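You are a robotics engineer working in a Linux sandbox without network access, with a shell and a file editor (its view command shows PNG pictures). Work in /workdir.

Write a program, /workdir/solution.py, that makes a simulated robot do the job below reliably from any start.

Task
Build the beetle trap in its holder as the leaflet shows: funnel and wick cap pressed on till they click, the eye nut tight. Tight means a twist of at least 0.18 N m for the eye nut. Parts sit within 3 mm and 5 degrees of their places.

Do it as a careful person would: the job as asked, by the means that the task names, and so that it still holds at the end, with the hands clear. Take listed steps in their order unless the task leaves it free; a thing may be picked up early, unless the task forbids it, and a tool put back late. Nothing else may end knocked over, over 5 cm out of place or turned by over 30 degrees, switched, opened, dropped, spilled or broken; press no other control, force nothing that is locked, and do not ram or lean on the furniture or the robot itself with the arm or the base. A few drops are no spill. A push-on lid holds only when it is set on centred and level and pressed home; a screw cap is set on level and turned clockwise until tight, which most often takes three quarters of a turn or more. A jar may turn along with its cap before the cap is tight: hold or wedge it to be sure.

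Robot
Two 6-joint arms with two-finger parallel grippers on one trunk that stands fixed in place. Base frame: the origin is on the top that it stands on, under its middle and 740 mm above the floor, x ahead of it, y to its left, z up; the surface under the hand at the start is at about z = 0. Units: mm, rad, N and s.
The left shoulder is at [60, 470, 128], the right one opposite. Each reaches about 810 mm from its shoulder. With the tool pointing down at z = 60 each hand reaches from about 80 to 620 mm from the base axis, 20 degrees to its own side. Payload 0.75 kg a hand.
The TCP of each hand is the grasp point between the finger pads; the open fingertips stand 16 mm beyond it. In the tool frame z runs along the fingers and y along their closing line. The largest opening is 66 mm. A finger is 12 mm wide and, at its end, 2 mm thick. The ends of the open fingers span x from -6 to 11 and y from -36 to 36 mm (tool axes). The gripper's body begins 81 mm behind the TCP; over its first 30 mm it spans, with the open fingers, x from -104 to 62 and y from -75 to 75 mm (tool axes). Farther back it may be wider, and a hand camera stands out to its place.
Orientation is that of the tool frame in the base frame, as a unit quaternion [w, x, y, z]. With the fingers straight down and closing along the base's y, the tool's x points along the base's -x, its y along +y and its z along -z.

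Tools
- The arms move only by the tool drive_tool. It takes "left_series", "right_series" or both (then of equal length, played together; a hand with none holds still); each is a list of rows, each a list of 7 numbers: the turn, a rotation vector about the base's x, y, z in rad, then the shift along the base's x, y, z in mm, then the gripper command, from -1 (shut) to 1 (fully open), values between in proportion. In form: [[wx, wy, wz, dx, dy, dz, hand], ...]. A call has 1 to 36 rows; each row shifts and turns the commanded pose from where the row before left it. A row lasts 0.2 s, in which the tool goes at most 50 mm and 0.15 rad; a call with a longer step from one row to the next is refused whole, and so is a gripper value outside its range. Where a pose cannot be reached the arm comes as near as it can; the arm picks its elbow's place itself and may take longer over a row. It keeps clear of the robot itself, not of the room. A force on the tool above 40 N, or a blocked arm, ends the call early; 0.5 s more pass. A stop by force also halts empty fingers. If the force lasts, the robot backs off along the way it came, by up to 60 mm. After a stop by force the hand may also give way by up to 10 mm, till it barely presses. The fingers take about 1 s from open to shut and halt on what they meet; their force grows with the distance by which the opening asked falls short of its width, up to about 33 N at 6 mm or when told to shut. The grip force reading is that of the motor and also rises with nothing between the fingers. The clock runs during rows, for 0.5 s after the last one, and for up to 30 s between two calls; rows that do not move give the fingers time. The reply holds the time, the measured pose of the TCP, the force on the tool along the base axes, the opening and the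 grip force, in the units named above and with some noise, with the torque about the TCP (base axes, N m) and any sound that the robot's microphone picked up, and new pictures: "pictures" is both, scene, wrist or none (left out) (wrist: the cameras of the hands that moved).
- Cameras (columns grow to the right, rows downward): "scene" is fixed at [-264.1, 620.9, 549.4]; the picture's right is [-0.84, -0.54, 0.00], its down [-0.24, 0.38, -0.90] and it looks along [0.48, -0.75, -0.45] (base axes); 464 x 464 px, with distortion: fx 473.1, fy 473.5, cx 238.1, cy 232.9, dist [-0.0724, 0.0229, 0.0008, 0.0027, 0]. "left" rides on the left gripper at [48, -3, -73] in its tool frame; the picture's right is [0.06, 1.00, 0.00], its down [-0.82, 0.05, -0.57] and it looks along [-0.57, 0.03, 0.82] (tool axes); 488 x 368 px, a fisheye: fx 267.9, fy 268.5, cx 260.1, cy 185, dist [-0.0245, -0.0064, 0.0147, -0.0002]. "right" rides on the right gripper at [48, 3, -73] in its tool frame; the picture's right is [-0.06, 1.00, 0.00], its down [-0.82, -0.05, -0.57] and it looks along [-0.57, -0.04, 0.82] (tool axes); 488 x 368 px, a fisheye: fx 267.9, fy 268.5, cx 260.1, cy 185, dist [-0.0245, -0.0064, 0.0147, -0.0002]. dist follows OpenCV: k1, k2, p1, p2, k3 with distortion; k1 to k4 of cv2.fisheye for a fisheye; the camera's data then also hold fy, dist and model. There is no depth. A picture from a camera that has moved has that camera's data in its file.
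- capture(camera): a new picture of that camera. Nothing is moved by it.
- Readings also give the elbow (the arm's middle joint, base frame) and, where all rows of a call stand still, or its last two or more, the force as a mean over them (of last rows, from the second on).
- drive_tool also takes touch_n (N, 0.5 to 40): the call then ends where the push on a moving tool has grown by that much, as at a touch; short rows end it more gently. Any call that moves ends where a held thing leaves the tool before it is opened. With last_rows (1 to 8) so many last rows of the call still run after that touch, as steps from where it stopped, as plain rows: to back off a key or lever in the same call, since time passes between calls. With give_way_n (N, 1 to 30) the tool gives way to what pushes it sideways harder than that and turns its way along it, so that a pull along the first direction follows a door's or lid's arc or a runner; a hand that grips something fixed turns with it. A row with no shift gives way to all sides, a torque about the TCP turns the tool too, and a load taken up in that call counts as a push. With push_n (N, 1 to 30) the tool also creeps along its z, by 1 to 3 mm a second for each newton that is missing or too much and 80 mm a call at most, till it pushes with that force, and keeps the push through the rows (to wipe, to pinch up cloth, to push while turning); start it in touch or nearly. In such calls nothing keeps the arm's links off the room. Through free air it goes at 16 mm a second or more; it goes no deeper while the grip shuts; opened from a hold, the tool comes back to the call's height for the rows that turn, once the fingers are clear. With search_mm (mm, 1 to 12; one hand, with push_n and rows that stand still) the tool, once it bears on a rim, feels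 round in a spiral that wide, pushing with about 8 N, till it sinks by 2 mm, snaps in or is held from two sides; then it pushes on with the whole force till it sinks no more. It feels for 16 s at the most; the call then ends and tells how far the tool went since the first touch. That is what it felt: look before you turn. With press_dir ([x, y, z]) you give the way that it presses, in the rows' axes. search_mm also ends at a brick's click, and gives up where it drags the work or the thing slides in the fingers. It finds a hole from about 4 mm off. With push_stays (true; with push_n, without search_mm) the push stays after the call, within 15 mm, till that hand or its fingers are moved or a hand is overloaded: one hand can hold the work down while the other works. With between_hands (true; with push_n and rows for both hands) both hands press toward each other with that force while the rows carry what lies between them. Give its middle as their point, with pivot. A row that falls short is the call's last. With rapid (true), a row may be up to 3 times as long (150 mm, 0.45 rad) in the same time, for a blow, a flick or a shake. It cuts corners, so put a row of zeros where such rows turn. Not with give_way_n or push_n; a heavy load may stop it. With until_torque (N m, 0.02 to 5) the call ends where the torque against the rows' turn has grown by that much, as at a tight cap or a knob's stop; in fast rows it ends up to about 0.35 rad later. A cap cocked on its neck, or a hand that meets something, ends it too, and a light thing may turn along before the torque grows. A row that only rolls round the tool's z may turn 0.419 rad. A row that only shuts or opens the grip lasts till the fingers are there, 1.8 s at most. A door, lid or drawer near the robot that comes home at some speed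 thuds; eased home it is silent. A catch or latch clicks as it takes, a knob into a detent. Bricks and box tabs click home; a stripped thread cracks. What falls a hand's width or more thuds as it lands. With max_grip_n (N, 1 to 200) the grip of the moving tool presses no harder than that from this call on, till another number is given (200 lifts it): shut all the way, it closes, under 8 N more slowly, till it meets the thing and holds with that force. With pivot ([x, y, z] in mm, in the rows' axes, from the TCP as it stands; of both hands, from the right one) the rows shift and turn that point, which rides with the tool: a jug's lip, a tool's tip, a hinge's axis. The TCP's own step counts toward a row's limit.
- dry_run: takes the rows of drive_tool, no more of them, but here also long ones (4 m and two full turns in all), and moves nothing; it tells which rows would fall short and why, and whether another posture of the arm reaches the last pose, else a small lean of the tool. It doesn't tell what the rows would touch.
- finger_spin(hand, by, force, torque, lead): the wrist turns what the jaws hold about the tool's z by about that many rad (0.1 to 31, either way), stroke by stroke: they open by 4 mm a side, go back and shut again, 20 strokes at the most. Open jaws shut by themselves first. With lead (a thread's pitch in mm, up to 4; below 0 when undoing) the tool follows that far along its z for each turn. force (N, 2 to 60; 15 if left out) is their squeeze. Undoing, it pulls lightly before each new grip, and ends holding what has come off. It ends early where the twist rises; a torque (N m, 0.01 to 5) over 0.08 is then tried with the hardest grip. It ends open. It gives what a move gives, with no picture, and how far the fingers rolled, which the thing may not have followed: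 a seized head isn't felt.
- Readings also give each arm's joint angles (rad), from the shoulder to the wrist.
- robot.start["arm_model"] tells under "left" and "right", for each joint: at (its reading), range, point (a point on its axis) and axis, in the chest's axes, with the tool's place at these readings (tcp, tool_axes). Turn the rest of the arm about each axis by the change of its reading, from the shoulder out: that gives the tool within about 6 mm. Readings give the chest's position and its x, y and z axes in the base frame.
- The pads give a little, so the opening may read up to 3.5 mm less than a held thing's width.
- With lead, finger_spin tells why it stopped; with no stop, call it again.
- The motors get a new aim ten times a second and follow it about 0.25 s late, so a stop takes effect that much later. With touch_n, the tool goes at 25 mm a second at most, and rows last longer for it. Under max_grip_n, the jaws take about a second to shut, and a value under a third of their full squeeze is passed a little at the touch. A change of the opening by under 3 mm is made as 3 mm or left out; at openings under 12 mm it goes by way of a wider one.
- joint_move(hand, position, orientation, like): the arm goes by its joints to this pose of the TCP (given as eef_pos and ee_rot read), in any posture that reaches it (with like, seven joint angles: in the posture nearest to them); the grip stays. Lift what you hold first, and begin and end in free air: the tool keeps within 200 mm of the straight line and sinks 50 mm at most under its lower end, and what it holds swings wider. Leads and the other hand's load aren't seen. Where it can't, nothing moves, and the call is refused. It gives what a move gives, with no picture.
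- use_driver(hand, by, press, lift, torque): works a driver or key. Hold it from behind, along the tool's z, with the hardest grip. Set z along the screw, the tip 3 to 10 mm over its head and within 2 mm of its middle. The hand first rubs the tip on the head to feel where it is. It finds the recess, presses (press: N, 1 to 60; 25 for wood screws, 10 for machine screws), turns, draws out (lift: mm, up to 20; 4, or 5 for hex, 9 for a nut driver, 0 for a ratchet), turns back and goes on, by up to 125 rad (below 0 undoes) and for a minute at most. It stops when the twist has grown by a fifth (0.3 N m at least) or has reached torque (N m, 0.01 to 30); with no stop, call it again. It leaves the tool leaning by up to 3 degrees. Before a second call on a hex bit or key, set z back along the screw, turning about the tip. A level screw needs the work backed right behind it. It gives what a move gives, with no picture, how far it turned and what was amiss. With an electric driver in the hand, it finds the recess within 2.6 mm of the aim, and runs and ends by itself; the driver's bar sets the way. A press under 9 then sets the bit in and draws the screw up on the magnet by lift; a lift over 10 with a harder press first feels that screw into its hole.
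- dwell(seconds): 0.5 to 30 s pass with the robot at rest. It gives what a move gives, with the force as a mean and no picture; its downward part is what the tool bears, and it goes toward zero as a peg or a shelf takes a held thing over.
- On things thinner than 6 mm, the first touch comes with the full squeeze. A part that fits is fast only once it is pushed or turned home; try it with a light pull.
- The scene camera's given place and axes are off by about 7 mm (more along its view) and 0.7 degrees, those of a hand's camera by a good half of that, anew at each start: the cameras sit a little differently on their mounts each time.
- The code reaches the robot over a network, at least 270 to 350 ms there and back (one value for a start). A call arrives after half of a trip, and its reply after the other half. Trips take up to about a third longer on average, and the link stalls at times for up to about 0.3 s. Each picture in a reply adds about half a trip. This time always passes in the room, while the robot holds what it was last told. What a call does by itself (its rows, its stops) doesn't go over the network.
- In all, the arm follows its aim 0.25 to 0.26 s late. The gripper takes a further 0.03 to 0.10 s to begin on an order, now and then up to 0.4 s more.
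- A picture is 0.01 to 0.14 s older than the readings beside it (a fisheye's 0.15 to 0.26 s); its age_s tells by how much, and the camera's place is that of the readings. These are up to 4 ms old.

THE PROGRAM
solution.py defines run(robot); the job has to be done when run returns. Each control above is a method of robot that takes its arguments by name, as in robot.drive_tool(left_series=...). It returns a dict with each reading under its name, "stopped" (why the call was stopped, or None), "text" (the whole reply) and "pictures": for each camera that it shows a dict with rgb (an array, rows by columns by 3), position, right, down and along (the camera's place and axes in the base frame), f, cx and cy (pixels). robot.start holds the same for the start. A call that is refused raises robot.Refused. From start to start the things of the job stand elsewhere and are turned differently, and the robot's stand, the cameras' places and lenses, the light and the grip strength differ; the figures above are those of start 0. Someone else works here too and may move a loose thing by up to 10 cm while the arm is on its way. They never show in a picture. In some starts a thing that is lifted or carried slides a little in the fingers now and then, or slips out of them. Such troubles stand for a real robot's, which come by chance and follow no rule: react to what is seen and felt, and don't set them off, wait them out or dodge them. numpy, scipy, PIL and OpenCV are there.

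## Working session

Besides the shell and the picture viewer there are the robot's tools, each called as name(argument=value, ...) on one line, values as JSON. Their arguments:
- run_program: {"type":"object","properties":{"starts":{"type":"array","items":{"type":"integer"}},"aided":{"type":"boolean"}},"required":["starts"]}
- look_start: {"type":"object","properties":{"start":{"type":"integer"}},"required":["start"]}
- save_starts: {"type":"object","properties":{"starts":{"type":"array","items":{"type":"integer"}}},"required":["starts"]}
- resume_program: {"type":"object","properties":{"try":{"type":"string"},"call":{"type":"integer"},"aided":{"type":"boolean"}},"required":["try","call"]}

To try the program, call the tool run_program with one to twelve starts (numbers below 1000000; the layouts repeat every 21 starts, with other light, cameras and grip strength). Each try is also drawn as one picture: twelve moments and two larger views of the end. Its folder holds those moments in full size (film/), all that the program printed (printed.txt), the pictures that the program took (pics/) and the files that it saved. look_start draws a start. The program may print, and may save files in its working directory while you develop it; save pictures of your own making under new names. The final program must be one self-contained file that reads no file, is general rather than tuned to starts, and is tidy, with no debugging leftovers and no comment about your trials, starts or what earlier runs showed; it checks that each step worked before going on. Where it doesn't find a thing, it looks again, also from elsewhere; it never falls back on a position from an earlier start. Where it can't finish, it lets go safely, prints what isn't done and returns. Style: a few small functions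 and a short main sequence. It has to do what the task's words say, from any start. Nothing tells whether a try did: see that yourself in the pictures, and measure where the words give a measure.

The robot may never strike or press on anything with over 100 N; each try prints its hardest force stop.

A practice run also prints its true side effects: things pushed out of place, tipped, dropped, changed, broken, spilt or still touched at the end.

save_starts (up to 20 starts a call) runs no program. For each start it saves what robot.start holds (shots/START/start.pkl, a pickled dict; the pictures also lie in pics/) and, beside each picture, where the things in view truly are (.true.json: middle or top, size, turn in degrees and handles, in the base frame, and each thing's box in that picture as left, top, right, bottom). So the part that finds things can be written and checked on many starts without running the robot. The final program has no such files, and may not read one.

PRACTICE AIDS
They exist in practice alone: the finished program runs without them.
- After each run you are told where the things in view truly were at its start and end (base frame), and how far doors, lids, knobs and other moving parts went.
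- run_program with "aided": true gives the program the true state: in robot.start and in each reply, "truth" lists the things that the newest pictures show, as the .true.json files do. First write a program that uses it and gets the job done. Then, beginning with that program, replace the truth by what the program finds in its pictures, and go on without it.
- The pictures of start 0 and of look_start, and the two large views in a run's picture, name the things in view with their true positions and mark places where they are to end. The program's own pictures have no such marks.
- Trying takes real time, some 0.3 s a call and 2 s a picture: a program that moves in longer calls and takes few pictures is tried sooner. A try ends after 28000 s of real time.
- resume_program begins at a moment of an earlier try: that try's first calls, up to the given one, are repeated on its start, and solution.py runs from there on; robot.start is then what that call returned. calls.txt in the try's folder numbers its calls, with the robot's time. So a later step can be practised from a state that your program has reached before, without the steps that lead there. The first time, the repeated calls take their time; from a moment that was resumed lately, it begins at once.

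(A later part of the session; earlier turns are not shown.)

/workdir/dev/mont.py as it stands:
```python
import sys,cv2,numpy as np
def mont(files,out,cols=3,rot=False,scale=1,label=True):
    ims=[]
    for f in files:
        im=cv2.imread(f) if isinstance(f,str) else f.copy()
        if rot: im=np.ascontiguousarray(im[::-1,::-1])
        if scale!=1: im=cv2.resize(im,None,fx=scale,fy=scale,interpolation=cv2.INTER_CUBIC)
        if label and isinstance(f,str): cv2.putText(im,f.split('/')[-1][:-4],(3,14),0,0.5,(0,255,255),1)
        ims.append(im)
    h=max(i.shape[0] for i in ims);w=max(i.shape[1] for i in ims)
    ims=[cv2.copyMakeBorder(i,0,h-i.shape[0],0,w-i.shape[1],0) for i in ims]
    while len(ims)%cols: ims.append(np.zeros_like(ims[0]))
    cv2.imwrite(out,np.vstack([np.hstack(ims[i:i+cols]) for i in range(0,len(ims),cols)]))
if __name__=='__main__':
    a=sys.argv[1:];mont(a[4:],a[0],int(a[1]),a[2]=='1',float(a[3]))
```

View /tmp/m1.png

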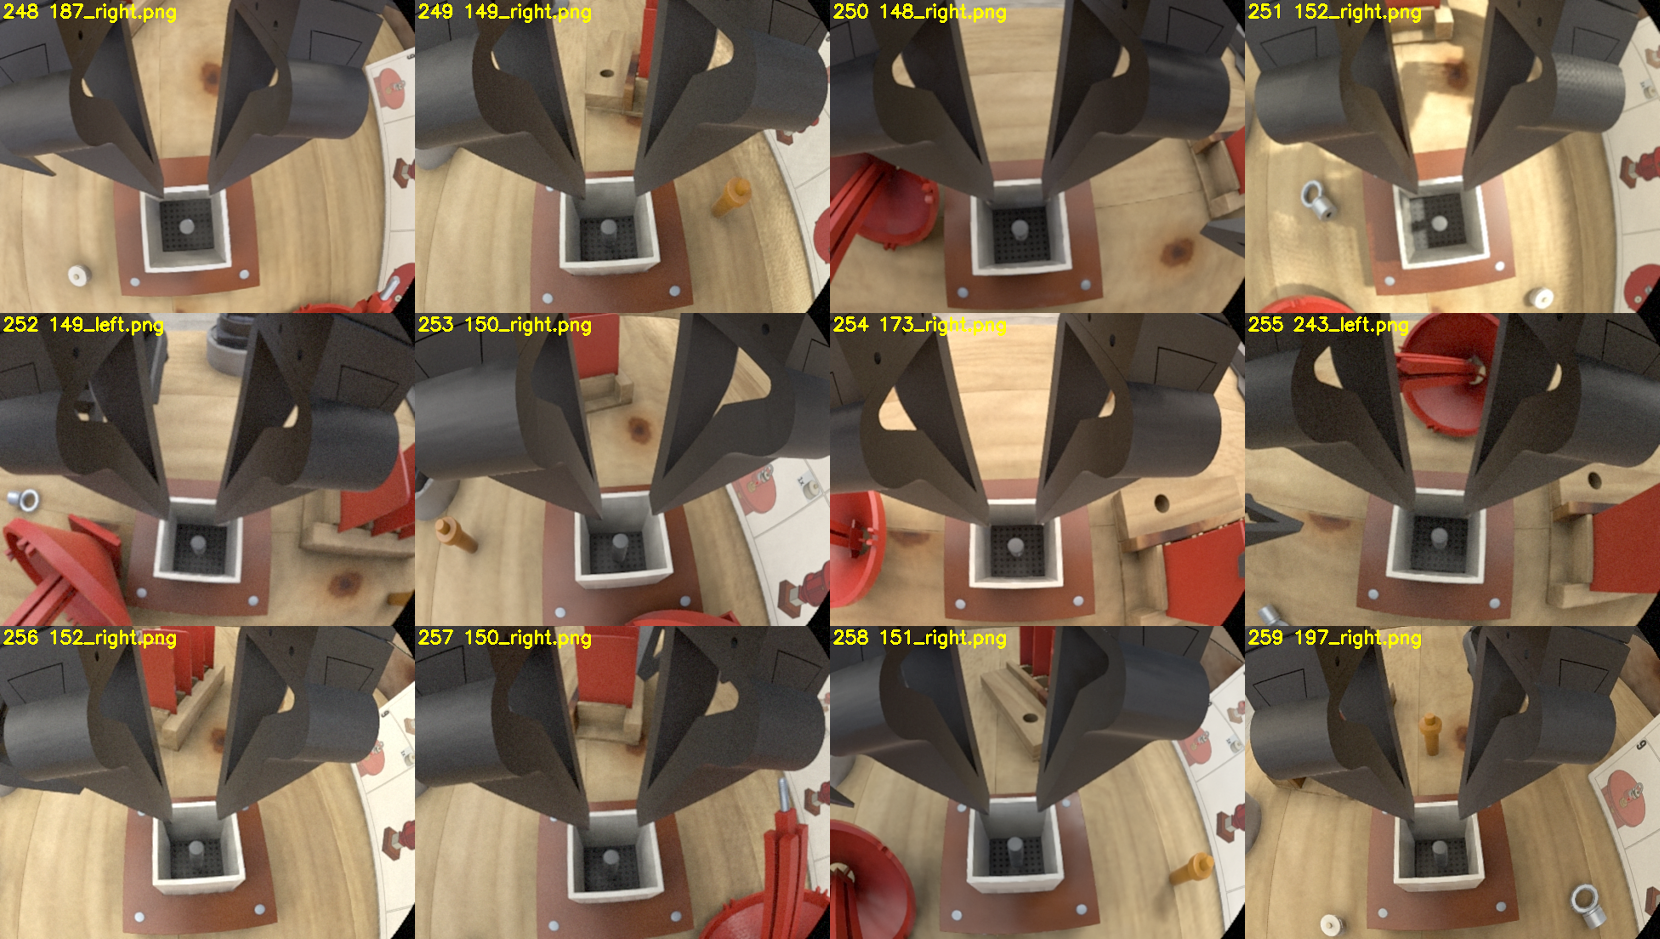

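```bash
cd /workdir; P=runs/083_start250/pics; python dev/mont.py /tmp/m.png 4 1 0.85 $(for n in 269_left 271_right 301_right 303_left 306_left 320_right 322_left 343_right 377_right 386_right 388_left 405_right; do echo $P/$n.png; done)
```

```text
(no output)
```

View /tmp/m.png

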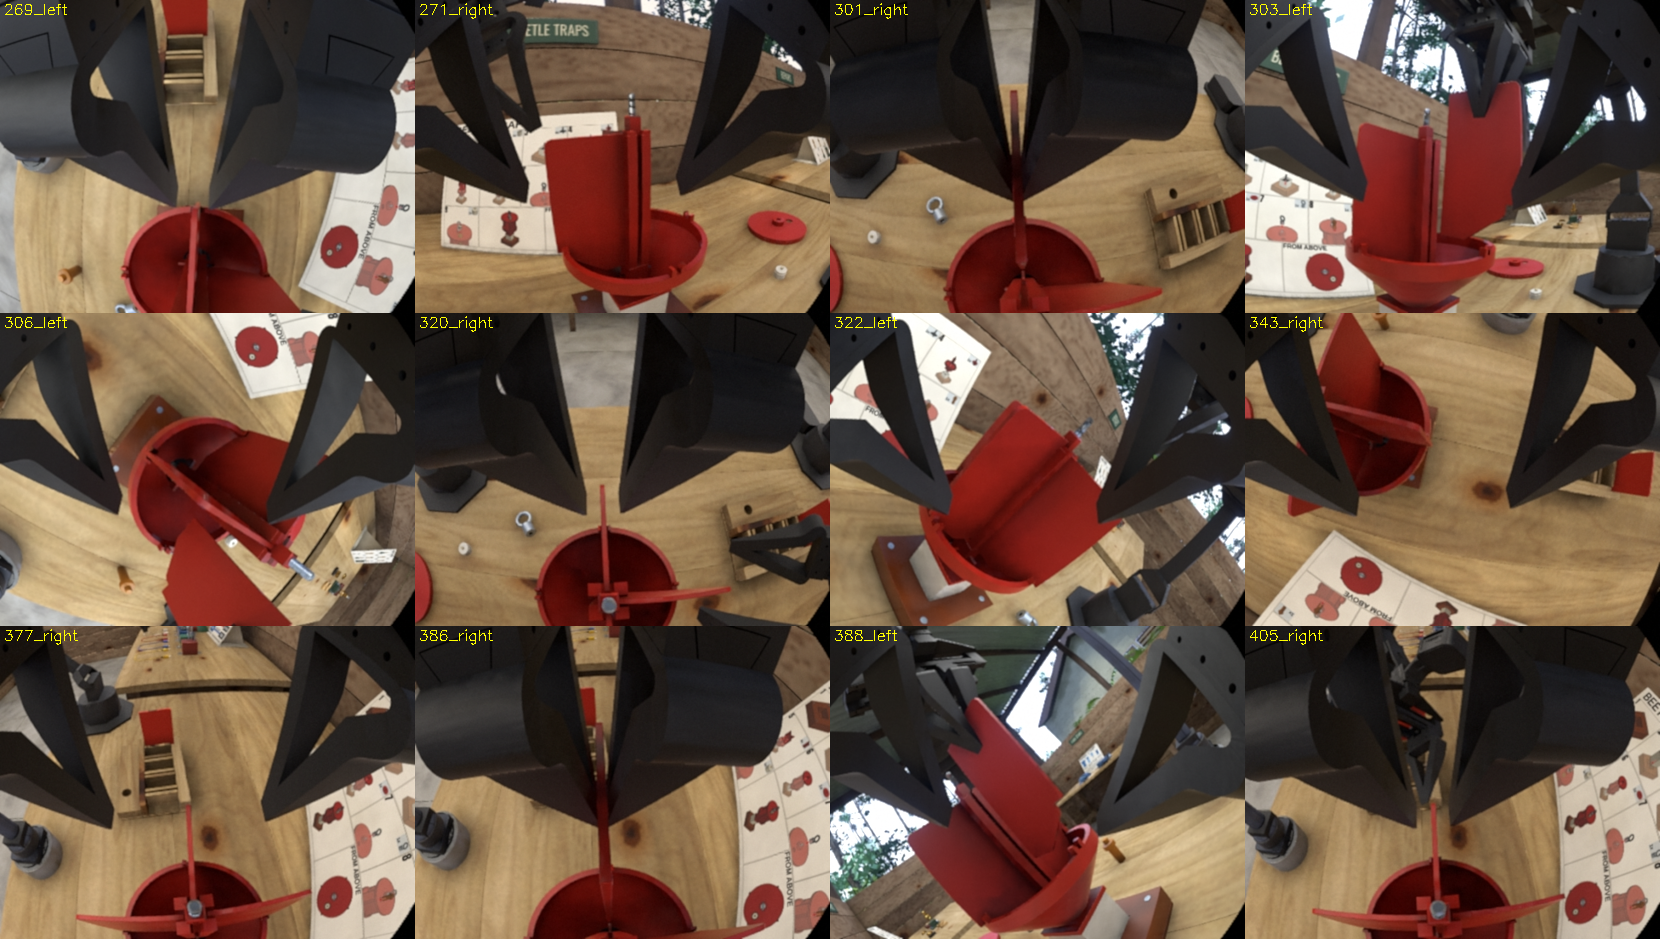

